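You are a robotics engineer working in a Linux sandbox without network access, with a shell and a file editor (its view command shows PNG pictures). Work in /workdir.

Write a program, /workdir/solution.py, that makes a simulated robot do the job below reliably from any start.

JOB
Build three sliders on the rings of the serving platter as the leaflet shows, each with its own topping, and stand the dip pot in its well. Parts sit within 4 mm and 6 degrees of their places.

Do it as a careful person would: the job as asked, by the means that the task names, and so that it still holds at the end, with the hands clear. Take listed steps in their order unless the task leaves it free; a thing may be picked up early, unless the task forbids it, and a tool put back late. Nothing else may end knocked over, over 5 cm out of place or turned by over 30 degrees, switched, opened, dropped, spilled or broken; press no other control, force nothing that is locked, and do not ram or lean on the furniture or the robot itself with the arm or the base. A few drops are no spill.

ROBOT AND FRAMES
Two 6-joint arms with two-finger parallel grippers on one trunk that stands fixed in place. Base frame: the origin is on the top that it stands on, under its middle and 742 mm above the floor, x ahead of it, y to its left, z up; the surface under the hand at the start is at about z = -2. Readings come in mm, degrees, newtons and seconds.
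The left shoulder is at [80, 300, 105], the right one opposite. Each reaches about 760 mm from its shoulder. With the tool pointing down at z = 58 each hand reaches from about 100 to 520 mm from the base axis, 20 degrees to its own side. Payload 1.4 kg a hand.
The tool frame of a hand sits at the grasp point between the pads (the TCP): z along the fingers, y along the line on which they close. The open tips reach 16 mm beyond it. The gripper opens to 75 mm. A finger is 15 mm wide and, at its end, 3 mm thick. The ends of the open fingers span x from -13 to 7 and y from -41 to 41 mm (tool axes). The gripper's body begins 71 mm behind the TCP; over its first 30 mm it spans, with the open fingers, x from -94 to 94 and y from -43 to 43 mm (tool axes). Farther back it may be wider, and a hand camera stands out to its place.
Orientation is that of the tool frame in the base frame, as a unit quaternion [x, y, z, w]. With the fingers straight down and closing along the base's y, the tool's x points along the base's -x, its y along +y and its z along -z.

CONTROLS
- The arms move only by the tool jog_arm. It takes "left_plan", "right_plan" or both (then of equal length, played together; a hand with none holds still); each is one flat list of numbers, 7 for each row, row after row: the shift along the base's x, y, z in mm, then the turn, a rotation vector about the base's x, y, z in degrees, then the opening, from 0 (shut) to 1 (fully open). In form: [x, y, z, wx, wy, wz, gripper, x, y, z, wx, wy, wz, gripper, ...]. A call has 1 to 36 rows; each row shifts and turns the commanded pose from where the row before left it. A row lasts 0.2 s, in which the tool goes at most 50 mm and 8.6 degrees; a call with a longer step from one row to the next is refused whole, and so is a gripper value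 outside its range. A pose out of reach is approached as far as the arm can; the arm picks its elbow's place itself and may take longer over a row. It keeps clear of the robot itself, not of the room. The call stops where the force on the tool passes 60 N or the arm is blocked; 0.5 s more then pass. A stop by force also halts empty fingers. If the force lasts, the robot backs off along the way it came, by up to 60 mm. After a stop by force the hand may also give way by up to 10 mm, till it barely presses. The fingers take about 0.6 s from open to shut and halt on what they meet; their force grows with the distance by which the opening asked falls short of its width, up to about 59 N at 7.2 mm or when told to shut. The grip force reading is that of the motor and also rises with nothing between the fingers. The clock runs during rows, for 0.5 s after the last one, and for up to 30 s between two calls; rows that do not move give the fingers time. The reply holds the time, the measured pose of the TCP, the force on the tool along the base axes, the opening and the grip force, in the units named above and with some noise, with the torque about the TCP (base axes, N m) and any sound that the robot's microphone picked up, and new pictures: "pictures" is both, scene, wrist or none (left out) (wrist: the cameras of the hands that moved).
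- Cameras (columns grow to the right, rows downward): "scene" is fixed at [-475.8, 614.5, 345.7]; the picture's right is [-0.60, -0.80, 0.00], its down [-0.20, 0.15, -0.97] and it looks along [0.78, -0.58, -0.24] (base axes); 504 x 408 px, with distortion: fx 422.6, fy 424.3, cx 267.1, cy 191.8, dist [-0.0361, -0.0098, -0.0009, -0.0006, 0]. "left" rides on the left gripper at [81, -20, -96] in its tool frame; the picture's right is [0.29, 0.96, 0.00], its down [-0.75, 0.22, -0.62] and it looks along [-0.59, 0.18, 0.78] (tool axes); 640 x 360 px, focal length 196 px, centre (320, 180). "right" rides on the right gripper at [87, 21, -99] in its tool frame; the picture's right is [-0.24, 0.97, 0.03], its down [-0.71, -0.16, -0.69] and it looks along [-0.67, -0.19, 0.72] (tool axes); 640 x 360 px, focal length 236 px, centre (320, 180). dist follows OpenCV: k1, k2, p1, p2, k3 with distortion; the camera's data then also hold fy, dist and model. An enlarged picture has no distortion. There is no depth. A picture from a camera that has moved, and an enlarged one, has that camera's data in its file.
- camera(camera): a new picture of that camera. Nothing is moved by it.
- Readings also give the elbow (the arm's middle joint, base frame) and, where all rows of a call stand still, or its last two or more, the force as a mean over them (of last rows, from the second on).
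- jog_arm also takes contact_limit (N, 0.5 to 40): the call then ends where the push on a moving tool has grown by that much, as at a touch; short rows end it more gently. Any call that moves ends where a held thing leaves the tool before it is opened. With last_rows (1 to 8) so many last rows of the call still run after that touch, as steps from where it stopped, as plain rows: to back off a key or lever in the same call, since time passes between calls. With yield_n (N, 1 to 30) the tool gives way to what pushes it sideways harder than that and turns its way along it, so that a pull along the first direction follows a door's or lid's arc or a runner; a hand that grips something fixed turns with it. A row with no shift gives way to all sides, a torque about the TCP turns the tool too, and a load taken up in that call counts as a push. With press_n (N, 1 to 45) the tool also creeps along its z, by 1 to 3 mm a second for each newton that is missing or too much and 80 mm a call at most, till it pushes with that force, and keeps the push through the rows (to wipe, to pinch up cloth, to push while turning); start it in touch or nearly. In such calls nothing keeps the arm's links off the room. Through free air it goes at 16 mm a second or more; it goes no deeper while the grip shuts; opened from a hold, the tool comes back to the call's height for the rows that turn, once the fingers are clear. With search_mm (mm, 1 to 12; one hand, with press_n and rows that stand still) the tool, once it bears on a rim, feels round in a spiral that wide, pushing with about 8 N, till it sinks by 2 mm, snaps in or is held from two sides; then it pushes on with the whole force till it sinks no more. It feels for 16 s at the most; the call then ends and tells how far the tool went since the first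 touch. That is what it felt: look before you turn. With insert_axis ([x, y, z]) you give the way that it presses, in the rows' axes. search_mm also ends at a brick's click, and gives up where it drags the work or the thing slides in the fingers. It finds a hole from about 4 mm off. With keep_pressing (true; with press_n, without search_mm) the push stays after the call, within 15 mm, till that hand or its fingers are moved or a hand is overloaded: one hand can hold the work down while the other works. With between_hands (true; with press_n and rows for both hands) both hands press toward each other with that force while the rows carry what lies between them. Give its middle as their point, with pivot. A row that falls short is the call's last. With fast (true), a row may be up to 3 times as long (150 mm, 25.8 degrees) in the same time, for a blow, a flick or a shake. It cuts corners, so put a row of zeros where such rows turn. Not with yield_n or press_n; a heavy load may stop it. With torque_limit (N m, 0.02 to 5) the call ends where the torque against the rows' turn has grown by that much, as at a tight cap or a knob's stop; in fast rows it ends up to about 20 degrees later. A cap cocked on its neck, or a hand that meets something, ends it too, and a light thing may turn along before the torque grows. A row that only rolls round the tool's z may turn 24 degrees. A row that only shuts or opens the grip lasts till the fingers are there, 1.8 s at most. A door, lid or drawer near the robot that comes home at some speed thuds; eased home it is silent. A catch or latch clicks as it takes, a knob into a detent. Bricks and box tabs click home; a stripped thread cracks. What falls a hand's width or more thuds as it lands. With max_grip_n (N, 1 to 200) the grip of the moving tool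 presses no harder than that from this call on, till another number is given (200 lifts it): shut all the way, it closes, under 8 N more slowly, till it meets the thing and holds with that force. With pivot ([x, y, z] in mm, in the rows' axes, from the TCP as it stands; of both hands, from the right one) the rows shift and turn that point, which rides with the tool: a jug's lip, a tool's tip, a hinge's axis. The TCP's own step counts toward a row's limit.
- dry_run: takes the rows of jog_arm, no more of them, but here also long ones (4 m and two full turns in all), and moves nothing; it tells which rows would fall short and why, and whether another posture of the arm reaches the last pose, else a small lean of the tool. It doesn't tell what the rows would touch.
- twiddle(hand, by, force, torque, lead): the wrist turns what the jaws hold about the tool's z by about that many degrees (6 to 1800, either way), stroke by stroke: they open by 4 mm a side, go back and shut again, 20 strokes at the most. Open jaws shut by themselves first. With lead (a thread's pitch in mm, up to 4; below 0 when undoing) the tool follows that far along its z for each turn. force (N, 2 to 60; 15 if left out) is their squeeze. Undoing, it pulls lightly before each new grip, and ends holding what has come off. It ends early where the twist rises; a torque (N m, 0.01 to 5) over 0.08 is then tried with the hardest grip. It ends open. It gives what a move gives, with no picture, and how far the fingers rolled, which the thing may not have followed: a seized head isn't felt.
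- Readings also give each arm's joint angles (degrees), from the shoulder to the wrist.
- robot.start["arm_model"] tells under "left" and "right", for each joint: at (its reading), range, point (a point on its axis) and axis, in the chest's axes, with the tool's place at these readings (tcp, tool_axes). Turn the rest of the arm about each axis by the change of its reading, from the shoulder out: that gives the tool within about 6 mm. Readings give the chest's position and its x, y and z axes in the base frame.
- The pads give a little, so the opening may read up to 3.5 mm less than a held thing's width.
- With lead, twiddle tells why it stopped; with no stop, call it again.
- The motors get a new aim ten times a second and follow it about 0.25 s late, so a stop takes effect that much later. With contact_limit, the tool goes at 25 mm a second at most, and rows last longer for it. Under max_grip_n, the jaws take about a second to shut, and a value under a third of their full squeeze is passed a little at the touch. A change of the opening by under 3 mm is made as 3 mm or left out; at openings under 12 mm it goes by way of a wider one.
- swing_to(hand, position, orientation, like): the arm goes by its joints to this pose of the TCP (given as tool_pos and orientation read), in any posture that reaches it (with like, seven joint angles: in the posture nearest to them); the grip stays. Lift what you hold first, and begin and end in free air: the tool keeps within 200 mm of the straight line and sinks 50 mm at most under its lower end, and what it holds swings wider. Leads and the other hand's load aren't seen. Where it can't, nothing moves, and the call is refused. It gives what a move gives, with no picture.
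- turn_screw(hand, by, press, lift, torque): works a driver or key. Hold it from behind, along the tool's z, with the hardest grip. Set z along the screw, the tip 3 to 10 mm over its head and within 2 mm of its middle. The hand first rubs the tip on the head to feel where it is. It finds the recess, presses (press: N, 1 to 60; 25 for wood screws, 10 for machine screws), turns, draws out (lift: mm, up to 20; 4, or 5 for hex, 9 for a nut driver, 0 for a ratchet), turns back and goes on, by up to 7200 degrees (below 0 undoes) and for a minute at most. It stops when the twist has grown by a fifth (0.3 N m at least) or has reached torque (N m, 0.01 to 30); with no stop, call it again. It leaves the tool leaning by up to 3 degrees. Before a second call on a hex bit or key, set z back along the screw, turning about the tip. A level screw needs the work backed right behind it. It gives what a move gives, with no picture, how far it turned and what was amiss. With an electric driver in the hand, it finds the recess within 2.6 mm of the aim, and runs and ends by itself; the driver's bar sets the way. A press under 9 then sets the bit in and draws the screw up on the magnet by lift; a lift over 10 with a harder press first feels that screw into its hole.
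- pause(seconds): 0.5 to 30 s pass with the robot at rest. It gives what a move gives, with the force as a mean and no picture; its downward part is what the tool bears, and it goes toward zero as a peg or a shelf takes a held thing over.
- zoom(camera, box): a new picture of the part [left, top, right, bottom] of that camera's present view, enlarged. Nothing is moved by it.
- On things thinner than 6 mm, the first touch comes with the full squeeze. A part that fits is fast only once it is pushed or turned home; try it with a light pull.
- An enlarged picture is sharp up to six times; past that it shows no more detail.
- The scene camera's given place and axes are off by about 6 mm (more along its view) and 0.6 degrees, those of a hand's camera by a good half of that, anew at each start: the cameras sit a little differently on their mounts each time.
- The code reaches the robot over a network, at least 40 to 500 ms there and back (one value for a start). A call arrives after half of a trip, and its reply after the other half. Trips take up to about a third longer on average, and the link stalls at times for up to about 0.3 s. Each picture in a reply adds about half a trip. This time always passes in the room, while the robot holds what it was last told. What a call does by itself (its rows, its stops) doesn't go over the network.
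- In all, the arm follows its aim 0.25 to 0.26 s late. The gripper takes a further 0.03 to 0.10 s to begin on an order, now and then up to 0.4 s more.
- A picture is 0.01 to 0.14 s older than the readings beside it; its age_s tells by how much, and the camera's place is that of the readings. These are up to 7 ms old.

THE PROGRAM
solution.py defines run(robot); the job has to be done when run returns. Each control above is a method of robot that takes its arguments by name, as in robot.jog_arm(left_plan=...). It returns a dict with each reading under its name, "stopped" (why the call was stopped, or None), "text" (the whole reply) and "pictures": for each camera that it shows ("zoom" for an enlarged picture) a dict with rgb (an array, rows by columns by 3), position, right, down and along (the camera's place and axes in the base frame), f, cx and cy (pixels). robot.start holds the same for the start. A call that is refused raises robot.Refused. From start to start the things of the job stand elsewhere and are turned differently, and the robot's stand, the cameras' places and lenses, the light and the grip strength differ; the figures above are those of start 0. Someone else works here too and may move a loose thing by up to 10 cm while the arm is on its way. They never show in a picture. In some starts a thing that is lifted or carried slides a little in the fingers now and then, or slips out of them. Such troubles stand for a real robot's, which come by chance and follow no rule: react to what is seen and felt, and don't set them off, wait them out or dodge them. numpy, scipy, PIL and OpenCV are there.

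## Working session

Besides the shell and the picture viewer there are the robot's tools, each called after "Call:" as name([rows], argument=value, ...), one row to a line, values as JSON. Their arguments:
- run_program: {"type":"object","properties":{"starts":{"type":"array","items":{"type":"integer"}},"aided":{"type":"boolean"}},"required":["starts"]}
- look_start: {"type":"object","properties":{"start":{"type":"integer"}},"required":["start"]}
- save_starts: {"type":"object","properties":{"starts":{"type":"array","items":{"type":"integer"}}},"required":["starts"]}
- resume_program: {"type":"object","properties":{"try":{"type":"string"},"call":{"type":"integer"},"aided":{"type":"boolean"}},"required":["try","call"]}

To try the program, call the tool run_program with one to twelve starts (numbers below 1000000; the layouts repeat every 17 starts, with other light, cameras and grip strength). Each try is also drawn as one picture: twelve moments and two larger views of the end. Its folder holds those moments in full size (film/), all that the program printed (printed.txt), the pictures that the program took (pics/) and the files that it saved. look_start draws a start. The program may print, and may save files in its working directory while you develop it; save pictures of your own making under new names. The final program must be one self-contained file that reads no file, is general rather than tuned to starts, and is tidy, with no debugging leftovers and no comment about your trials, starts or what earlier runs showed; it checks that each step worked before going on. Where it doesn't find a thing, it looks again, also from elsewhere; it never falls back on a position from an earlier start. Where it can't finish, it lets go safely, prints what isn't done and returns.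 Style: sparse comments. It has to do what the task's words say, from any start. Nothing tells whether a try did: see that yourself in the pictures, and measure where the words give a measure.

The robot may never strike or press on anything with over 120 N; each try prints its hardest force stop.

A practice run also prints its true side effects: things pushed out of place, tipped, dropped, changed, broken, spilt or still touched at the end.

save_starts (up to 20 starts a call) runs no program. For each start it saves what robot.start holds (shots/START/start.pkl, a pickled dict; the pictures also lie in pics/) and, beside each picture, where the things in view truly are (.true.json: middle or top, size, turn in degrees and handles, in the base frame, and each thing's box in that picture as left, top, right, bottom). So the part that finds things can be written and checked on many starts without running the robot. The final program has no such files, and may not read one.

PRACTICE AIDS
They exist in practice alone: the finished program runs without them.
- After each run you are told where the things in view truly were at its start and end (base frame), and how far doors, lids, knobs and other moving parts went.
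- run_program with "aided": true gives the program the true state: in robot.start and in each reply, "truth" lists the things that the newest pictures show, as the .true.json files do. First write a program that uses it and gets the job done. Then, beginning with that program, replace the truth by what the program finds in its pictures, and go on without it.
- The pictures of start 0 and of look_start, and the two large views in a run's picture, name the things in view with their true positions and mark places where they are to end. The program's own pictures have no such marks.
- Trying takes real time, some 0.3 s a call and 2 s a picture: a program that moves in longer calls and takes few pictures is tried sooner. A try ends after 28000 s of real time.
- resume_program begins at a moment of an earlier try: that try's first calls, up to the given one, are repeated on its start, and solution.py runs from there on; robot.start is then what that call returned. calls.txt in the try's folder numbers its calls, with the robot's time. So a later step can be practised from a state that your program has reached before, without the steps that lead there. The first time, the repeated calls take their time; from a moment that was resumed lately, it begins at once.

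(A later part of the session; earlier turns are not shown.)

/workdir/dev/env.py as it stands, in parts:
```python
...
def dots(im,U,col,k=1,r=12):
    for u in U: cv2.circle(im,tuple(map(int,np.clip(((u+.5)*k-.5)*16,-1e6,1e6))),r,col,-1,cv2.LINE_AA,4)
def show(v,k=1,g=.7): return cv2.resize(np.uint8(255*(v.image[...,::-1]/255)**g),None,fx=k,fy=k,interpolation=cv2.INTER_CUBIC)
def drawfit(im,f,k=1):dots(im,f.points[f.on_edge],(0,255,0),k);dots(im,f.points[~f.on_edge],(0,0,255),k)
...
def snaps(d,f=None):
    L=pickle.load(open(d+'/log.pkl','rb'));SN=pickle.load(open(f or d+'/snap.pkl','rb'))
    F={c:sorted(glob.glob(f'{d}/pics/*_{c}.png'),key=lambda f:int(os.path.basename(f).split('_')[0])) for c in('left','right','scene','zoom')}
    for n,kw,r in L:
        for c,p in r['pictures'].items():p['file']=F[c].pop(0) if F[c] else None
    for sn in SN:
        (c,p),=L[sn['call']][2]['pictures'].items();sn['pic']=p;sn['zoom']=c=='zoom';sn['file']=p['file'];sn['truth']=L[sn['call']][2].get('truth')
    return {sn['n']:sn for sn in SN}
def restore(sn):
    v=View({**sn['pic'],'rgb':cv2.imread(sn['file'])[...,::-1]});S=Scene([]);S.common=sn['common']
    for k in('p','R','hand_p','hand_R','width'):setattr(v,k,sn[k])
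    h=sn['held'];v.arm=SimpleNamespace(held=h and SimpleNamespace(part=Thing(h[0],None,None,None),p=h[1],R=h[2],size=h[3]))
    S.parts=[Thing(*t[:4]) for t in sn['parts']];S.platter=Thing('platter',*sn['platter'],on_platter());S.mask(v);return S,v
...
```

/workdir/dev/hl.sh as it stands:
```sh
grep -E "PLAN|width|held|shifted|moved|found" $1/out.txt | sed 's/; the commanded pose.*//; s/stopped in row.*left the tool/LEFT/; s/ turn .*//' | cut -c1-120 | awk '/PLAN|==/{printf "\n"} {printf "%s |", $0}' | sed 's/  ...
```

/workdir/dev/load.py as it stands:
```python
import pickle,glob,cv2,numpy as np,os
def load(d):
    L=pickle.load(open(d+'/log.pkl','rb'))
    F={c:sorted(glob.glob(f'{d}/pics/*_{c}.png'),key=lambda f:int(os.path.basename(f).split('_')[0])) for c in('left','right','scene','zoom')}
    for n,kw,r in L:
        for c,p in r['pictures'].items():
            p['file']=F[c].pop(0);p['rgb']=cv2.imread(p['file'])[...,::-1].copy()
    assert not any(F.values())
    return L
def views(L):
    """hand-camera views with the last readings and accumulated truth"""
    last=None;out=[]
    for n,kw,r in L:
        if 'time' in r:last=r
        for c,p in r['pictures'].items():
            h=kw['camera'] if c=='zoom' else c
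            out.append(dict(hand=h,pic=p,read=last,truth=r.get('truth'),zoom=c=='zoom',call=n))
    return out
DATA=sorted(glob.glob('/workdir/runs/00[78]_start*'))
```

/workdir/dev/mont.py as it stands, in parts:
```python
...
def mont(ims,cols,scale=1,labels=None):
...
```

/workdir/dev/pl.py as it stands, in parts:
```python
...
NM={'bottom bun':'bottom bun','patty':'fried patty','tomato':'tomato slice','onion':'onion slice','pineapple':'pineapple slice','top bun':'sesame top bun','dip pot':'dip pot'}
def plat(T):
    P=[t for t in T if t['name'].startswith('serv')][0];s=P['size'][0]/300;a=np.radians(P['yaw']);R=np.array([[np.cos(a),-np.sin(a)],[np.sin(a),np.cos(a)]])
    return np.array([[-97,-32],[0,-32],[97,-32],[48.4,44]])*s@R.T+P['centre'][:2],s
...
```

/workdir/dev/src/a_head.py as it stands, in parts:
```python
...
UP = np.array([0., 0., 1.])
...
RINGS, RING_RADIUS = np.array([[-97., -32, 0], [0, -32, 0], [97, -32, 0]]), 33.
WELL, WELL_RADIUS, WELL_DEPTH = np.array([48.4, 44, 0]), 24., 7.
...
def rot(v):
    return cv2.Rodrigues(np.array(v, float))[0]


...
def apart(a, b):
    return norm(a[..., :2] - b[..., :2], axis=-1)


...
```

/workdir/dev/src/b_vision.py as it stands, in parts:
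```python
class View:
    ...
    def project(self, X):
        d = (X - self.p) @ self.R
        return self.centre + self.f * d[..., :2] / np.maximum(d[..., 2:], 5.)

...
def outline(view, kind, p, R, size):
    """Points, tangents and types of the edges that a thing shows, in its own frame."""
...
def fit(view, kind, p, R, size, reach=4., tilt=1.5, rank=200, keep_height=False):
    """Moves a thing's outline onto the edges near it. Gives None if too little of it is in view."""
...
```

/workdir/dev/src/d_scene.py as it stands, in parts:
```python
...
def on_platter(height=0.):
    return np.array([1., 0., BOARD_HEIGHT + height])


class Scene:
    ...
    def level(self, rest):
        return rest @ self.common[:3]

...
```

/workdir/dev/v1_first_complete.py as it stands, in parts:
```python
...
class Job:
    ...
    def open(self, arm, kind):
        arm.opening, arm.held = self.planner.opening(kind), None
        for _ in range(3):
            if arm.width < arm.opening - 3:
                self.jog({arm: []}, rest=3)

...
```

```bash
cd /workdir; grep -h Stopped runs/020_start*/out.txt; grep -v 'settle\|travel' runs/020_start2/out.txt | cut -c1-165 | awk '/PLAN bottom/{f=1} f' | grep -v "look.*absent \[\]" | head -75
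```

```text
Stopped: not found again: bottom bun. Not in place: dip pot, bottom bun, bottom bun, bottom bun, patty, patty, patty, tomato, onion, pineapple, top bun, top bun, top bun
Stopped: there is no way to carry the patty to its place. Not in place: patty, tomato, top bun, top bun, top bun
Stopped: there is no way to carry the bottom bun to its place. Not in place: bottom bun, patty, patty, patty, tomato, onion, pineapple, top bun, top bun, top bun
PLAN bottom bun [ 97. -32.   0.] right [ 255.3 -493.1    0.2] tilt 0 turn 0 cost 0.4 None
   width bottom bun -10.0
   held [-0.2  0.  19.8] raw [-0.5  0.4  0. ] [ 0.   0.1 -0. ] [0.96, 0.96] 46.5
   held [-0.2  0.  19.8] raw [ 0.1  0.1 -0.1] [ 0.   0.1 -0. ] [0.99, 1.0] 46.5
   held [-0.2  0.  19.8] raw [1.  0.3 1.9] [ 0.  -0.1  0. ] [0.9, 0.91] 46.5
   slid
   held [ 0.8  0.3 21.7] raw [ 0.1 -0.  -0. ] [ 0.  -0.1  0. ] [0.96, 0.94] 46.5
   placed bottom bun (array([-1. , -0.4, -0.1]), array([-0.,  0.]))
PLAN dip pot [48.4 44.  -7. ] right [ 279.4 -252.     8.4] tilt 0 turn 0 cost 0.0 None
   width dip pot -1.3
   held [-1.9 -0.  32.5] raw [1.3 0.4 0.7] [ 0.1 -0.4 -0. ] [0.88, 0.92] 49.6
   held [-1.9 -0.  32.5] raw [-1.  -0.3  0.9] [ 0.1 -0.5 -0. ] [1.0, 1.0] 49.6
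   held [-1.9 -0.  32.5] raw [-0.9 -0.2  0.9] [ 0.1 -0.5 -0. ] [1.0, 1.0] 49.6
   held [-1.9 -0.  32.5] raw [-0.9 -0.2  0.9] [ 0.1 -0.5 -0. ] [1.0, 1.0] 49.6
   placed dip pot (array([0.2, 0.7, 1.1]), array([-0.2,  0.3]))
PLAN bottom bun [-97. -32.   0.] right [250.2  47.2   0.7] tilt 0 turn 0 cost 0.2 None
   width bottom bun -6.9
   held [-1.8 -0.  21. ] raw [-0.9  0.   1.5] [0. 0. 0.] [0.99, 0.99] 49.9
   held [-1.8 -0.  21. ] raw [0. 0. 0.] [-0.  0. -0.] [1.0, 1.0] 49.9
   held [-1.8 -0.  21. ] raw [-0.  -0.1  0.1] [0. 0. 0.] [1.0, 1.0] 49.9
   held [-1.8 -0.  21. ] raw [-0.  -0.1  0.1] [0. 0. 0.] [1.0, 1.0] 49.9
   placed bottom bun (array([-0.5, -0.6, -0. ]), array([ 0., -0.]))
PLAN bottom bun [  0. -32.   0.] left [284.1 202.2   0.4] tilt 20 turn -30 cost 2.5 None
   width bottom bun -6.8
   held [ 1.   0.  20.3] raw [-1.8  0.3  2.3] [ 0. -0. -0.] [0.97, 0.97] 50.2
   held [ 1.   0.  20.3] raw [ 0.   0.1 -0. ] [-0. -0.  0.] [0.84, 0.89] 50.2
   held [ 1.   0.  20.3] raw [ 0.1  0.  -0.2] [-0. -0.  0.] [1.0, 1.0] 50.2
   held [ 1.   0.  20.3] raw [ 0.1  0.  -0.3] [-0. -0.  0.] [1.0, 1.0] 50.2
   placed bottom bun (array([-0.4,  1.8, -0. ]), array([ 0., -0.]))
PLAN patty [ 97. -32.  16.] right [370.3  52.4  -1.2] tilt 10 turn 0 cost 1.0 None
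   width patty 0.0
   held [ 0.8  0.  19.4] raw [-0.9  0.4  0.3] [ 0.1 -0.  -0. ] [0.93, 0.97] 54.2
   held [ 0.8  0.  19.4] raw [ 0.  -0.1 -0.1] [ 0. -0. -0.] [1.0, 1.0] 54.2
   shifted bottom bun [-7.3  0.2  4.5] 162.86676822285915
   held [ 0.8  0.  19.4] raw [ 1.7  0.2 -2.3] [-0. -0.  0.] [0.93, 0.95] 53.9
   shifted bottom bun [-0.9 -0.9  4.8] 153.80413966357665
   shifted bottom bun [ 0.5 -1.4  4.9] 153.83298728797308
   held [ 0.8  0.  19.4] raw [ 1.3 -0.2 -1.2] [ 0. -0. -0.] [0.95, 0.93] 53.9
   placed patty (array([-0.1, -0.5, -0.1]), array([-0.,  0.]))
PLAN dip pot [48.4 44.  -7. ] right [ 278.4 -253.2   10.1] tilt 0 turn 0 cost 0.0 None
   width dip pot -1.6
   held [-2.5  0.  33.2] raw [-2.6 -0.2  4.4] [ 1.4 -4.6 -0. ] [0.81, 0.92] 49.3
   held [-2.5  0.  33.2] raw [ 0.7  0.1 -0.4] [ 1.3 -4.  -0. ] [0.83, 1.0] 49.3
   held [-2.5  0.  33.2] raw [ 0.8  0.2 -0.5] [ 1.3 -3.9 -0. ] [0.8, 0.99] 49.3
   held [-2.5  0.  33.2] raw [ 0.7  0.2 -0.4] [ 1.3 -4.  -0. ] [0.83, 1.0] 49.3
   placed dip pot (array([ 0.4, -0.2,  4. ]), array([0.1, 0.5]))
PLAN dip pot [48.4 44.  -7. ] right [ 278.2 -251.8   10.6] tilt 0 turn 0 cost 0.0 None
   placed dip pot (array([ 0.4, -0.3,  3.9]), array([0.2, 0.4]))
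PLAN patty [  0. -32.  16.] left [365.1 218.8  -0.1] tilt 20 turn 0 cost 2.0 None
   width patty -0.4
   held [ 4.   0.  19.9] raw [-1.2  0.   1.1] [ 0.  0. -0.] [1.0, 1.0] 53.6
   held [ 4.   0.  19.9] raw [ 0.1  0.1 -0.2] [ 0.   0.1 -0. ] [1.0, 1.0] 53.6
   shifted bottom bun [-5.4  8.8  4. ] 159.3938507312068
   held [ 4.   0.  19.9] raw [ 0.9  0.1 -1.4] [ 0.   0.1 -0. ] [1.0, 1.0] 53.6
   look 97 False ['bot', 'pat', 'pla'] absent ['bottom bun'] [-0.1 -0.3  0.4] 0.9777
   moved bottom bun [ 284.9 -155.7   14.4] [ 352.7 -115.4   27.2]
   held [ 4.   0.  19.9] raw [ 1.   0.1 -1.7] [-0.1  0.   0. ] [1.0, 1.0] 53.6
   shifted bottom bun [ 6.6 -6.6  0.3] 168.37128874123084
   placed patty (array([0.2, 1.2, 0.2]), array([ 0., -0.]))
PLAN bottom bun [  0. -32.   0.] right [ 348.9 -112.4   32.2] tilt 0 turn 0 cost 0.4 None
   look 101 False ['tom', 'pat', 'pat', 'pla'] absent ['bottom bun'] [-0.6  0.3  0.5] 0.9777
   look 102 True [] absent ['bottom bun'] [0. 0. 0.] 0.9777
   found bottom bun [ 354.8 -124.7   36.1] [ 0.  -0.2  1. ]
PLAN bottom bun [  0. -32.   0.] right [ 354.8 -124.7   36.1] tilt 0 turn 0 cost 0.4 None
PLAN bottom bun [  0. -32.   0.] right [ 367.1 -126.9   23.3] tilt 10 turn 0 cost 1.7 None
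   width bottom bun -7.1
   held [ 0.5 -0.  19.8] raw [-1.7  1.8  4.7] [ 0.  -0.1 -0. ] [0.82, 0.82] 49.6
   held [ 0.5 -0.  19.8] raw [ 0.5 -0.1 -0.5] [ 0.1 -0.  -0. ] [0.56, 0.62] 49.6
   !! stopped in row 6 (right hand): the held thing left the tool; the commanded pose is now the measured one []
   placed bottom bun None
   shifted bottom bun [-11.   -6.7   2.3] 273.3535445144282
   shifted bottom bun [-11.1  -9.1   8.3] 258.21143980542246
   found bottom bun [ 302.3 -156.3   39.3] [0.1 0.  1. ]
PLAN bottom bun [  0. -32.   0.] right [ 302.3 -156.3   39.3] tilt 0 turn 10 cost 0.7 None
   width bottom bun -8.0
```

View /workdir/runs/020_start2/film.png

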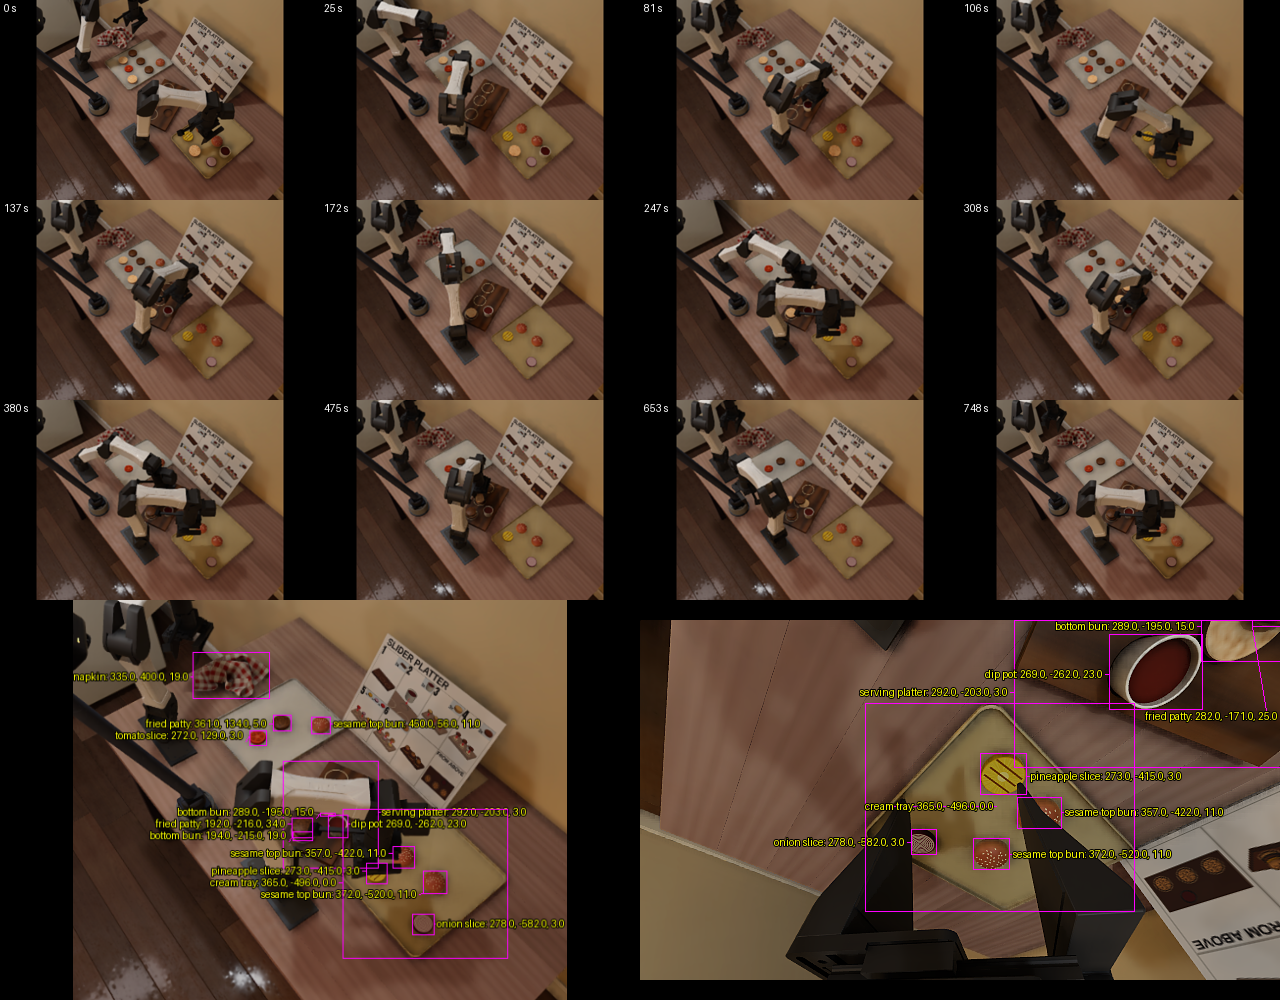

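```bash
cd /workdir; for s in 4 5 3; do echo == $s; grep 'PLAN\|placed\|shifted\|moved\|found\|!!\|slid\|not seen\|absent \[.\+\] \[\|tray\|platter search' runs/020_start$s/out.txt | sed 's/array//g; s/  */ /g' | cut -c1-130; done
```

```text
== 4
tray 2.99 [ 380.5 -248.9 13.3] [312. 254.4 0. ] 178.00000000000006
tray 3.47 [389.3 395.3 13.3] [312. 254.4 0. ] 0.0
PLAN dip pot [48.4 44. -7. ] left [487.9 320. 5.9] tilt 10 turn 0 cost 0.5 None
 placed dip pot (([-1.4, -0.6, -1.8]), ([-2.1, -0.2]))
PLAN bottom bun [-97. -32. 0.] right [ 293.7 -252.8 5.4] tilt 0 turn 0 cost 0.0 None
 placed bottom bun (([ 0.6, 1. , -0.1]), ([-0., 0.]))
PLAN bottom bun [ 0. -32. 0.] left [300.4 385.3 4.5] tilt 0 turn 0 cost 0.0 None
 placed bottom bun (([-0.5, 0.9, 0. ]), ([ 0., -0.]))
PLAN bottom bun [ 97. -32. 0.] left [321. 467.8 5.2] tilt 0 turn 0 cost 0.0 None
 placed bottom bun (([-0.3, -0.2, 0. ]), ([ 0., -0.]))
PLAN patty [-97. -32. 16.] left [403.4 319.5 5.7] tilt 10 turn 0 cost 0.5 None
 shifted bottom bun [-4.3 5.7 5.3] 167.1772807943476
 shifted bottom bun [-0.4 -1.3 3.7] 158.52525818100312
 shifted bottom bun [ 0.2 -1.3 3.3] 158.82001172313844
 placed patty (([ 0.2, 1.3, -0. ]), ([-0., 0.]))
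PLAN patty [ 0. -32. 16.] left [402.3 399.1 6.7] tilt 10 turn -10 cost 0.6 None
 shifted bottom bun [-6.7 5.7 6.6] 165.3682227877095
 shifted bottom bun [ 0. -1.9 5.2] 164.81071430544708
 shifted bottom bun [-0.3 -2.6 6.1] 157.34850707542006
 shifted bottom bun [ 0.2 -2.1 6.5] 155.75795956603432
 placed patty (([0.4, 1.9, 0.2]), ([ 0., -0.]))
PLAN patty [ 97. -32. 16.] left [400. 479.1 7.4] tilt 0 turn 50 cost 1.2 None
 shifted bottom bun [-9.9 1.8 7.4] 172.93327416185994
 look 90 False ['pin', 'dip', 'pat', 'pat'] absent ['bottom bun'] [ 0.2 -0.5 0. ] 0.9876
 look 91 True ['pat'] absent ['bottom bun'] [ 0.2 -0.5 -0. ] 0.9877
 placed patty (([ 0.5, 1.7, -0.2]), ([-0., 0.]))
PLAN pineapple [ 97. -32. 30.] left [ 304.3 -163.8 8.1] tilt 28 turn 0 cost 4.0 None
 platter search [307.8 54.3 21.3] False
 platter search [307.9 54.1 21.5] True
 placed pineapple None
 found pineapple [ 304. -161.3 11.3] [-0. -0. 1.]
PLAN pineapple [ 97. -32. 30.] left [ 304. -161.3 11.3] tilt 28 turn 0 cost 4.0 None
 platter search [307.5 54. 21. ] False
 platter search [307.5 53.9 21.1] True
 placed pineapple None
 found pineapple [ 304.4 -159.7 10.2] [-0. 0. 1.]
PLAN pineapple [ 97. -32. 30.] left [ 304.4 -159.7 10.2] tilt 28 turn 0 cost 4.0 None
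 !! stopped in row 3 (left hand): the held thing left the tool; the commanded pose is now the measured one []
 slid
 placed pineapple None
 found pineapple [ 307.4 -162.7 7.2] [ 0. -0. 1.]
PLAN pineapple [ 97. -32. 30.] left [ 307.4 -162.7 7.2] tilt 28 turn 0 cost 4.0 None
 platter search [307.1 54. 21.5] False
 platter search [307.1 54. 21.6] True
 placed pineapple None
 found pineapple [ 308.2 -161.3 9.3] [-0. 0. 1.]
PLAN pineapple [ 97. -32. 30.] left [ 308.2 -161.3 9.3] tilt 28 turn 0 cost 4.0 None
 platter search [306.9 54. 21.6] False
 platter search [307. 54. 21.7] True
 placed pineapple None
 found pineapple [ 307.8 -157.5 11.2] [-0. -0. 1.]
PLAN pineapple [ 97. -32. 30.] left [ 307.8 -157.5 11.2] tilt 28 turn 0 cost 4.0 None
 platter search [306.9 54.1 21.7] False
 platter search [306.9 54.1 21.7] True
 placed pineapple None
 found pineapple [ 307.9 -154.6 10.4] [-0. 0. 1.]
PLAN pineapple [ 97. -32. 30.] left [ 307.9 -154.6 10.4] tilt 20 turn 0 cost 2.1 None
 platter search [307.4 54.3 21.4] False
 platter search [307.4 54.4 21.4] True
 placed pineapple None
 found pineapple [ 308.2 -149.1 13.3] [-0. -0. 1.]
PLAN pineapple [ 97. -32. 30.] left [ 308.2 -149.1 13.3] tilt 28 turn -10 cost 4.1 None
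 shifted patty [ 3. 2.7 -2.4] 272.4133659142049
 platter search [307.3 54.5 21.3] False
 platter search [307.4 54.4 21.4] True
 placed pineapple None
 found pineapple [ 308.4 -147.3 12.5] [-0. -0. 1.]
PLAN pineapple [ 97. -32. 30.] left [ 308.4 -147.3 12.5] tilt 28 turn -10 cost 4.1 None
 placed pineapple (([-0.1, 0.7, -0.1]), ([-0., 0.]))
PLAN patty [-97. -32. 16.] right [328.4 -41.1 38.5] tilt 0 turn 0 cost 0.0 None
 shifted patty [ 0.4 -2.6 -0.9] 148.42473586445064
 look 179 False ['top', 'top', 'dip', 'pin', 'pla'] absent ['bottom bun'] [-0.4 0.8 -0.1] 0.9852
 shifted bottom bun [ 4.4 -5.2 1.4] 174.51530501355484
 placed patty (([ 3.3, -2.6, -0.4]), ([-0., 0.]))
PLAN patty [-97. -32. 16.] right [334.8 -39.3 36.3] tilt 0 turn 0 cost 0.0 None
 shifted bottom bun [-6.3 -4.3 5.9] 164.0491171931593
 shifted bottom bun [ 1.1 -2.2 8.4] 162.0837332177601
 placed patty (([-0.2, 1.2, -0.3]), ([-0., 0.]))
PLAN onion [ 0. -32. 30.] right [ 302.4 -320.1 6.6] tilt 10 turn 0 cost 0.5 None
 look 201 False ['tom', 'dip', 'pat', 'pla'] absent ['patty'] [ 0.4 -0.6 0.8] 0.9851
 moved patty [335.2 53.6 38.9] [350.1 64.1 56.6]
 look 205 False ['tom', 'dip', 'pat', 'pla'] absent ['patty'] [-0. -0.4 0.3] 0.9854
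 placed onion None
 shifted patty [ 7.9 -10.6 -18.7] 236.247823051727
 shifted patty [10.1 22.2 -1.5] 343.09602588781763
 found onion [340.2 56.7 49.1] [-0. -0. 1.]
PLAN onion [ 0. -32. 30.] left [340.2 56.7 49.1] tilt 0 turn 0 cost 0.0 None
 placed onion (([0.5, 1.2, 0.4]), ([-1.2, 0.5]))
PLAN patty [ 0. -32. 16.] left [344.9 50.1 35.1] tilt 10 turn 10 cost 2.8 None
 found patty [322.6 -23.8 56.9] [ 0.1 -0.1 1. ]
PLAN patty [ 0. -32. 16.] right [322.6 -23.8 56.9] tilt 10 turn 0 cost 0.5 None
 look 218 False ['top', 'dip', 'pla'] absent ['patty'] [ 0.1 -0.4 0.2] 0.9841
PLAN patty [ 0. -32. 16.] right [312.8 -43.4 75.9] tilt 20 turn 0 cost 2.0 None
 shifted patty [ 2.8 -10.9 8. ] 153.583052413737
PLAN patty [ 0. -32. 16.] right [315.9 -55. 84.3] tilt 20 turn 0 cost 2.0 None
 shifted patty [-4.4 -1.9 -2. ] 151.46576648251357
 shifted patty [-7.7 -4.6 3.6] 136.9492349474322
 found patty [321.6 -47.8 49.3] [0.1 0. 1. ]
PLAN patty [ 0. -32. 16.] left [321.6 -47.8 49.3] tilt 10 turn 0 cost 0.5 None
 shifted patty [ 2.4 0.1 -8.1] 169.10770882075698
 found patty [323.9 -23.8 55. ] [ 0.1 -0. 1. ]
PLAN patty [ 0. -32. 16.] right [323.9 -23.8 55. ] tilt 10 turn 0 cost 0.5 None
 look 232 False ['top', 'dip', 'pla'] absent ['patty'] [ 0.2 -0.5 0.1] 0.9828
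PLAN patty [ 0. -32. 16.] right [314.7 -41.1 77.6] tilt 20 turn 0 cost 2.0 None
 shifted patty [ 2.5 -12. 8.1] 153.62646300573942
PLAN patty [ 0. -32. 16.] right [317.4 -53.7 86.2] tilt 20 turn 0 cost 2.0 None
 shifted patty [-6.5 -2.8 -3.9] 154.10589616422945
 shifted patty [-6.7 -3.1 5. ] 136.5135944165421
 found patty [288.8 143.2 4.1] [0.1 0.1 1. ]
== 5
tray 3.43 [ 343.3 -232.6 13.2] [331.5 270.3 0. ] 5.999999999999905
tray 3.64 [263.9 441. 13.2] [328.3 267.7 0. ] 6.9999999999999725
PLAN dip pot [48.4 44. -7. ] right [ 376.4 -217.8 5.9] tilt 20 turn -30 cost 2.7 None
 placed dip pot (([-1.1, -0.8, 3. ]), ([-3.1, 0.9]))
PLAN bottom bun [ 97. -32. 0.] left [173. 526.3 5.7] tilt 0 turn 10 cost 0.1 None
 placed bottom bun (([-1. , 0.9, 0.3]), ([-0., -0.]))
PLAN dip pot [48.4 44. -7. ] left [299.3 138.3 12.8] tilt 0 turn 0 cost 0.0 None
 look 33 False ['top', 'pin', 'dip', 'pla'] absent ['bottom bun'] [-0.2 -0.4 -0.2] 0.9639
 placed dip pot (([ 0.9, -0.2, 3.5]), ([ 0.3, -0.4]))
PLAN bottom bun [ 0. -32. 0.] left [159.9 453.5 5.9] tilt 0 turn 30 cost 0.4 None
 slid
 placed bottom bun (([-0.1, 0.2, 0.3]), ([-0., -0.]))
== 3
tray 3.03 [ 352.7 -535.2 11. ] [315.2 257.1 0. ] 1.999999999999765
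tray 3.09 [367.2 106.9 11. ] [325. 265. 0.] 0.9999999999999002
PLAN dip pot [48.4 44. -7. ] right [ 380. -453.5 3.8] tilt 0 turn 30 cost 0.4 None
 placed dip pot (([ 1.3, -1. , 1. ]), ([0.5, 0.6]))
PLAN bottom bun [-97. -32. 0.] right [273.4 95.8 3.7] tilt 10 turn 0 cost 0.5 None
 placed bottom bun (([-0.8, 0.8, -0.1]), ([0., 0.]))
PLAN bottom bun [ 0. -32. 0.] right [ 273.3 -548.1 4.3] tilt 10 turn 0 cost 0.5 None
 placed bottom bun (([-0.2, 1.5, 0. ]), ([0., 0.]))
PLAN bottom bun [ 97. -32. 0.] right [307.1 17.6 3.8] tilt 0 turn 0 cost 0.3 None
 placed bottom bun (([ 0.5, -1.2, 0.1]), ([-0., -0.]))
PLAN patty [-97. -32. 16.] right [383.6 25.4 3.3] tilt 10 turn 10 cost 0.6 None
 placed patty (([-0.4, -1. , -0.1]), ([0., 0.]))
PLAN patty [ 0. -32. 16.] right [382.7 108.8 3.8] tilt 28 turn 0 cost 4.0 None
 placed patty (([-0.5, 0.9, -0.2]), ([0., 0.]))
PLAN patty [ 97. -32. 16.] left [382.3 190.9 4.1] tilt 20 turn -20 cost 2.2 None
 shifted bottom bun [-9.4 5.8 5.1] 152.17617130077983
 placed patty (([-0.8, 0.4, -0.2]), ([-0., 0.]))
PLAN pineapple [ 97. -32. 30.] right [ 269.1 -458. 3.2] tilt 0 turn 0 cost 0.0 None
 placed pineapple (([ 0.3, 0.8, -0. ]), ([-0., -0.]))
PLAN onion [ 0. -32. 30.] right [ 275.5 -622.5 3.3] tilt 0 turn -10 cost 0.1 None
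 placed onion (([ 0.1, 0.4, -0.1]), ([0., 0.]))
PLAN tomato [-97. -32. 30.] right [286.9 175.7 3.1] tilt 28 turn 0 cost 4.0 None
 placed tomato (([ 0.5, 0.9, -0.2]), ([0., 0.]))
PLAN top bun [ 97. -32. 41.] right [ 360.2 -612.3 3.1] tilt 10 turn -20 cost 0.7 None
 shifted pineapple [-3.9 -2.6 -1.2] 172.40194483229516
 shifted pineapple [1.8 2. 2.3] 154.98861718191895
 placed top bun (([-0.4, 3.9, 0.2]), ([-0., -0.]))
PLAN top bun [ 97. -32. 41.] right [ 373.2 -105.3 61.2] tilt 10 turn 0 cost 0.5 None
 shifted pineapple [-2.3 -2.7 -0.9] 171.56491836076208
 shifted top bun [ 0.1 -1.6 6. ] 167.37264934649858
 shifted top bun [ 3.5 0.4 -0.2] 176.00740802983984
 placed top bun (([ 0.3, -1.1, -0.1]), ([-0., -0.]))
PLAN top bun [ 0. -32. 40.] right [ 383.8 -539.8 4.3] tilt 10 turn -20 cost 0.7 None
 placed top bun (([-0.1, 2.3, -0. ]), ([0., 0.]))
PLAN top bun [ 0. -32. 40.] right [ 383.9 -204. 60.4] tilt 0 turn 0 cost 0.0 None
 placed top bun (([-0.3, 2.1, -0. ]), ([-0., 0.]))
PLAN top bun [-97. -32. 40.] left [471.3 66.5 4.5] tilt 28 turn 0 cost 13.4 [116. 45. 0.]
 platter search [ 353.2 -207.1 18.8] False
 platter search [ 353.2 -206.9 19. ] False
 platter search [ 353.2 -206.9 19. ] False
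 platter search [ 353.4 -206.7 19.1] False
 platter search [ 353.5 -206.5 19.2] False
 platter search [ 345.4 -196.2 19.2] True
 placed top bun None
 found top bun [477.6 63.8 -2.6] [ 0. -0. 1.]
PLAN top bun [-97. -32. 40.] left [477.6 63.8 -2.6] tilt 20 turn 0 cost 10.0 [116. 45. 0.]
 placed top bun (([220.6, 76.6, -41.6]), ([ 0., -0.]))
PLAN top bun [-97. -32. 40.] right [295.7 -87.1 20. ] tilt 0 turn 80 cost 3.2 None
 placed top bun (([1.9, 1.8, 0.3]), ([-0., -0.]))
```

```bash
cd /workdir; export OMP_NUM_THREADS=1 OPENBLAS_NUM_THREADS=1; cat > dev/pl2.py <<'E'
# per placement: true and measured error in the hand's frame (x toward camera)
import sys,pickle,numpy as np,collections
from pl import plat,NM
from numpy.linalg import norm
np.set_printoptions(precision=1,suppress=True,linewidth=200)
acc=collections.defaultdict(list);V='-v' in sys.argv
for d in [a for a in sys.argv[1:] if a!='-v']:
    L=pickle.load(open(d+'/log.pkl','rb'));SN=pickle.load(open(d+'/snap.pkl','rb'));G,s=plat(L[0][2]['truth']);out=[]
    for i,sn in enumerate(SN[:-2]):
        a=SN[i+2]
        if sn['held'] and not SN[i+1]['held'] and a['zoom']:
            kind=sn['held'][0];k=np.argmin(norm(G-sn['hand_p'][:2],axis=1));g=G[k];y=sn['hand_R'][:2,1];y=y/norm(y);A=np.array([[-y[1],y[0]],y])
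            t=min([t for t in L[a['call']][2]['truth'] if t['name']==NM[kind]],key=lambda t:norm(t['centre'][:2]-g),default=None)
            if not t or norm(t['centre'][:2]-g)>25 or a['parts'][-1][0]!=kind:continue
            spot=a['platter'][0]+a['common'][2]*a['platter'][1]@[*[[-97,-32],[0,-32],[97,-32],[48.4,44]][k],0]
            e,m=A@(t['centre'][:2]-g),A@(a['parts'][-1][1]-spot)[:2];acc[kind].append(np.r_[e,m,m-e])
            out.append('%d %s %.1f,%.1f(%.1f,%.1f)%s'%(sn['n'],kind[:3],*e,*m,' t%d'%t['tilt'] if t['tilt'] else ''))
    if V:print(d[5:],'; '.join(out))
for k,v in acc.items():print('%-10s %2d true/meas/diff mean'%(k,len(v)),np.mean(v,0),'sd',np.std(v,0),'max %.1f'%norm(np.array(v)[:,:2],axis=1).max())
E
python3 dev/pl2.py -v runs/020_start[2-5]
```

```text
Traceback (most recent call last):
  File "/workdir/dev/pl2.py", line 11, in <module>
    if sn['held'] and not SN[i+1]['held'] and a['zoom']:
                                              ~^^^^^^^^
KeyError: 'zoom'
```

```bash
cd /workdir; export OMP_NUM_THREADS=1 OPENBLAS_NUM_THREADS=1; sed -i "s/a\['zoom'\]/L[a['call']][0]=='zoom'/" dev/pl2.py; python3 dev/pl2.py -v runs/020_start[2-5]; awk '/PLAN top bun/{n++} n==1' runs/020_start3/out.txt | cut -c1-150
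```

```text
020_start2 19 dip 0.6,-0.4(-1.4,-0.3); 30 bot 0.6,-0.3(-0.8,0.7); 41 dip 0.8,-1.3(0.0,-0.8); 52 bot -0.2,2.1(-0.3,0.7); 63 bot -1.5,0.5(-1.8,0.4); 74 pat 1.6,-0.3(0.1,0.5); 85 dip -0.4,-0.6(0.4,0.1); 98 pat -1.1,-0.4(-1.2,-0.2); 120 bot 2.8,-8.2(0.1,0.1)
020_start3 19 dip -1.0,1.1(-1.4,0.7); 30 bot 1.4,-2.7(0.7,-0.9); 41 bot 1.9,-0.3(1.5,0.1); 52 bot -2.1,0.5(-1.3,0.4); 63 pat -0.6,-1.6(-1.0,-0.3); 74 pat 1.9,-0.3(0.9,-0.4); 85 pat -0.8,-0.7(-0.4,-0.7); 96 pin -0.8,-0.6(0.6,0.6); 107 oni 0.9,-0.6(0.4,0.2); 118 tom 1.4,-1.7(0.9,0.4); 129 top -0.4,0.8(3.7,1.4); 140 top -2.7,0.6(-1.2,-0.2); 151 top 1.9,-0.3(2.3,0.3); 177 top -1.0,1.9(68.7,-39.1); 188 top 1.4,2.3(1.9,1.7)
020_start4 25 dip 1.4,-1.5(-1.3,-0.7); 36 bot 0.9,0.5(0.2,1.2); 47 bot 0.8,-1.1(0.4,-0.9); 58 bot 0.9,0.3(-0.3,-0.2); 69 pat 0.5,-1.0(1.1,-0.9); 80 pat 0.8,-1.1(1.7,-0.9); 91 pat 3.2,0.3(1.8,-0.2); 171 pin 1.4,1.2(0.6,-0.4); 182 pat -1.9,0.6(-4.2,0.3); 193 pat 2.3,0.5(1.0,0.7); 204 oni -0.4,0.7(0.1,0.0)
020_start5 19 dip -2.0,-0.6(0.9,1.1); 30 bot -1.0,2.0(1.2,0.5); 41 dip -2.3,1.0(-1.0,-0.0); 52 bot -0.8,0.5(0.2,0.1)
dip pot     7 true/meas/diff mean [-0.4 -0.3 -0.5  0.  -0.1  0.4] sd [1.3 0.9 0.9 0.6 1.8 0.8] max 2.5
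bottom bun 12 true/meas/diff mean [ 0.3 -0.5 -0.   0.2 -0.3  0.7] sd [1.4 2.6 0.9 0.6 1.2 2.5] max 8.7
patty      10 true/meas/diff mean [ 0.6 -0.4 -0.  -0.2 -0.6  0.2] sd [1.6 0.7 1.7 0.5 1.  0.5] max 3.2
pineapple   2 true/meas/diff mean [ 0.3  0.3  0.6  0.1  0.3 -0.2] sd [1.1 0.9 0.  0.5 1.1 1.4] max 1.8
onion       2 true/meas/diff mean [ 0.3  0.1  0.2  0.1 -0.   0.1] sd [0.7 0.7 0.1 0.1 0.5 0.7] max 1.1
tomato      1 true/meas/diff mean [ 1.4 -1.7  0.9  0.4 -0.5  2. ] sd [0. 0. 0. 0. 0. 0.] max 2.2
top bun     5 true/meas/diff mean [-0.2  1.1 15.1 -7.2 15.2 -8.3] sd [ 1.7  1.  26.9 16.  27.3 16.4] max 2.7
PLAN top bun [ 97. -32.  41.] right [ 360.2 -612.3    3.1] tilt 10 turn -20 cost 0.7 None
      travel [ 358.7 -608.9   88.6] [-1.2 -0.5  3.3] 71.6
      travel [ 358.7 -608.9   64.6] [-1.3  2.6  1.2] 71.6
   look 121 False ['top'] absent [] [-0.6 -0.1  0.1] 1.0334
   look 122 True ['top'] absent [] [-0.6 -0.2  0. ] 1.0335
      settle [-1.1  0.2  3.2]
   look 123 True ['top'] absent [] [-0.6 -0.4  0. ] 1.0337
      settle [ 0.9 -1.   6.1]
      settle [ 1.  -0.6  2.7]
      settle [-0.7  0.8  1.2]
   width top bun -8.5
   look 124 True [] absent [] [0. 0. 0.] 1.0337
   held [-0.5  0.  19.1] raw [-0.7  0.3  0.4] [-0. -0.  0.] [0.96, 0.96] 51.5
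   look 125 True [] absent [] [0. 0. 0.] 1.0337
   held [-0.5  0.  19.1] raw [ 0.1  0.  -0.1] [-0. -0.  0.] [0.96, 0.95] 51.5
      travel [ 360.7 -609.6  104.5] [0.  0.2 1.7] 51.5
      travel [ 374.1 -106.6  107.9] [-1.1 -1.1 -0.2] 51.5
   shifted pineapple [-3.9 -2.6 -1.2] 172.40194483229516
   look 126 False ['oni', 'tom', 'pla', 'pin'] absent [] [ 0.2 -1.1 -0.1] 1.0334
   look 127 True ['pin'] absent [] [-0.1 -0.2  0.1] 1.0333
   held [-0.5  0.  19.1] raw [ 0.9  0.2 -0.5] [ 0. -0. -0.] [0.91, 0.95] 51.5
   look 128 False ['pin', 'oni', 'pla'] absent [] [ 0.1 -0.9  0.1] 1.0331
   shifted pineapple [1.8 2.  2.3] 154.98861718191895
   look 129 True ['pin'] absent [] [-0.  -0.  -0.2] 1.0331
   held [-0.5  0.  19.1] raw [ 0.9  0.2 -0.5] [ 0.  0. -0.] [0.98, 0.96] 51.5
      settle [-1.   0.1  8.8]
      settle [-0.2  0.3  5.4]
      settle [ 0.1 -0.1  2.3]
   look 130 False ['oni', 'tom', 'top', 'pla'] absent [] [-0.5  0.3  0.1] 1.033
   look 131 True ['top'] absent [] [-0.8 -0.1  0. ] 1.0327
   placed top bun (array([-0.4,  3.9,  0.2]), array([-0., -0.]))
```

```bash
cd /workdir; export OMP_NUM_THREADS=1 OPENBLAS_NUM_THREADS=1; cat > dev/t22.py <<'E'
from env import *
ims=[]
for a in sys.argv[1:]:
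    if '_' in a:SN=snaps('runs/'+a);continue
    S,v=restore(SN[int(a)]);part=S.parts[-1];kind=part.kind;spot=min([S.spot(q) for q in [*RINGS,WELL]],key=lambda q:apart(q,part.p));p=np.r_[spot[:2],S.level(part.rest if part.rest is not None else on_platter(-WELL_DEPTH))]
    size=S.size;k=1.4 if SN[int(a)]['zoom'] else 3.2
    f=fit(v,kind,p,np.eye(3),size,8.,.3,200,True);im=show(v,k,.8);drawfit(im,f,k);P=outline(v,kind,p,np.eye(3),size)[0];dots(im,v.project(p+size*P),(255,0,0),k);print(a,f.p-p,f.match)
    c=np.int32(v.project(p+8*UP)*k);ims.append(im[max(0,c[1]-190):c[1]+170,max(0,c[0]-180):c[0]+180])
cv2.imwrite('dev/m1.png',mont(ims,4,1))
E
python3 dev/t22.py 020_start3 130 131 152 153 020_start4 27 020_start5 21 020_start2 87 21
```

```text
130 [-4.34 -1.59  2.61] 0.9166666666666666
131 [-0.94 -0.19 -1.28] 0.9830508474576272
152 [-2.02 -0.12 -0.97] 0.7916666666666666
153 [-1.62  0.14 -0.83] 1.0
27 [ 0.56 -1.48 -2.01] 1.0
21 [-0.09  2.07 -0.65] 0.9690721649484536
87 [ 1.92  0.05 -1.88] 0.9846153846153847
21 [ 1.27  0.19 -1.84] 0.9776119402985075
```

View /workdir/dev/m1.png

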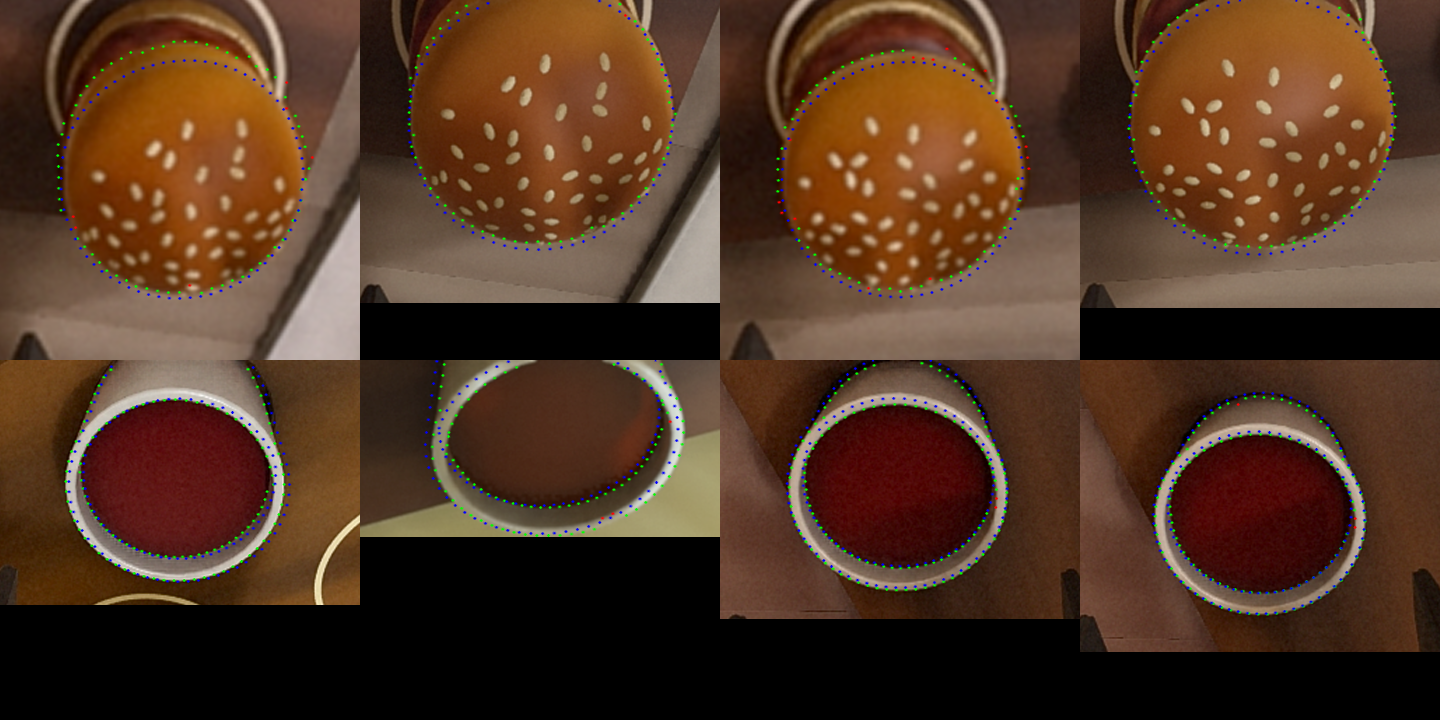

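```bash
cd /workdir; export OMP_NUM_THREADS=1 OPENBLAS_NUM_THREADS=1; cat > dev/t27.py <<'E'
from env import *
rng=np.random.default_rng(0);rows=[];ims=[]
for d in sys.argv[1:]:
    SN=snaps(d)
    for n,sn in SN.items():
        if sn['held'] and not sn['zoom'] and SN[n-1]['zoom'] and SN[n-2]['zoom']:
            S,v=restore(sn);P=S.platter;f=fit(v,'platter',P.p,P.R,S.size,8.,1.5,0);w=[]
            for k in range(4):
                g=fit(v,'platter',P.p+rot(rng.uniform(0,7)*UP)@[rng.uniform(25,100),0,0],rot(rng.normal()*.1*UP)@P.R,S.size,8.,1.5,0);w.append(g.match if g else 0)
            rows.append([f.shown if f else 0,f.match if f else 0,max(w),np.mean(w)])
            if f is None or f.match<.62 or f.shown<.2:
                print(d[5:],n,sn['held'][0],np.round(rows[-1],2));im=show(v)
                if f:drawfit(im,f)
                ims.append(im)
print(np.percentile(rows,[0,5,25,50,75,95,100],axis=0).T)
cv2.imwrite('dev/m1.png',mont(ims[:3]+ims[-1:],2,.9))
E
python3 dev/t27.py runs/019_start[0-3] runs/020_start[3-5]
```

```text
019_start0 124 pineapple [0.19 0.92 0.09 0.07]
019_start0 160 top bun [0.13 0.97 0.15 0.1 ]
019_start1 64 patty [0.15 1.   0.14 0.06]
019_start1 148 top bun [0.18 1.   0.04 0.03]
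019_start2 100 tomato [0.19 1.   0.46 0.22]
019_start2 148 top bun [0.19 1.   0.07 0.06]
019_start3 167 top bun [0.3  0.49 0.48 0.31]
020_start3 161 top bun [0.18 0.85 0.33 0.21]
020_start3 174 top bun [0.2  0.79 0.24 0.12]
020_start4 77 patty [0.18 0.91 0.15 0.12]
020_start4 88 patty [0.14 0.97 0.29 0.13]
020_start4 99 pineapple [0.1  1.   0.26 0.13]
020_start4 108 pineapple [0.1  1.   0.33 0.16]
020_start4 123 pineapple [0.1  1.   0.29 0.18]
020_start4 132 pineapple [0.1  0.96 0.11 0.07]
020_start4 141 pineapple [0.09 1.   0.18 0.14]
020_start4 150 pineapple [0.11 1.   0.2  0.15]
020_start4 159 pineapple [0.11 0.96 0.28 0.16]
020_start4 168 pineapple [0.09 1.   0.27 0.17]
020_start4 190 patty [0.2  0.87 0.09 0.06]
[[0.09 0.1  0.21 0.29 0.37 0.52 0.64]
 [0.49 0.8  0.87 0.92 0.97 1.   1.  ]
 [0.04 0.08 0.12 0.16 0.25 0.6  0.91]
 [0.03 0.05 0.08 0.11 0.14 0.22 0.31]]
```

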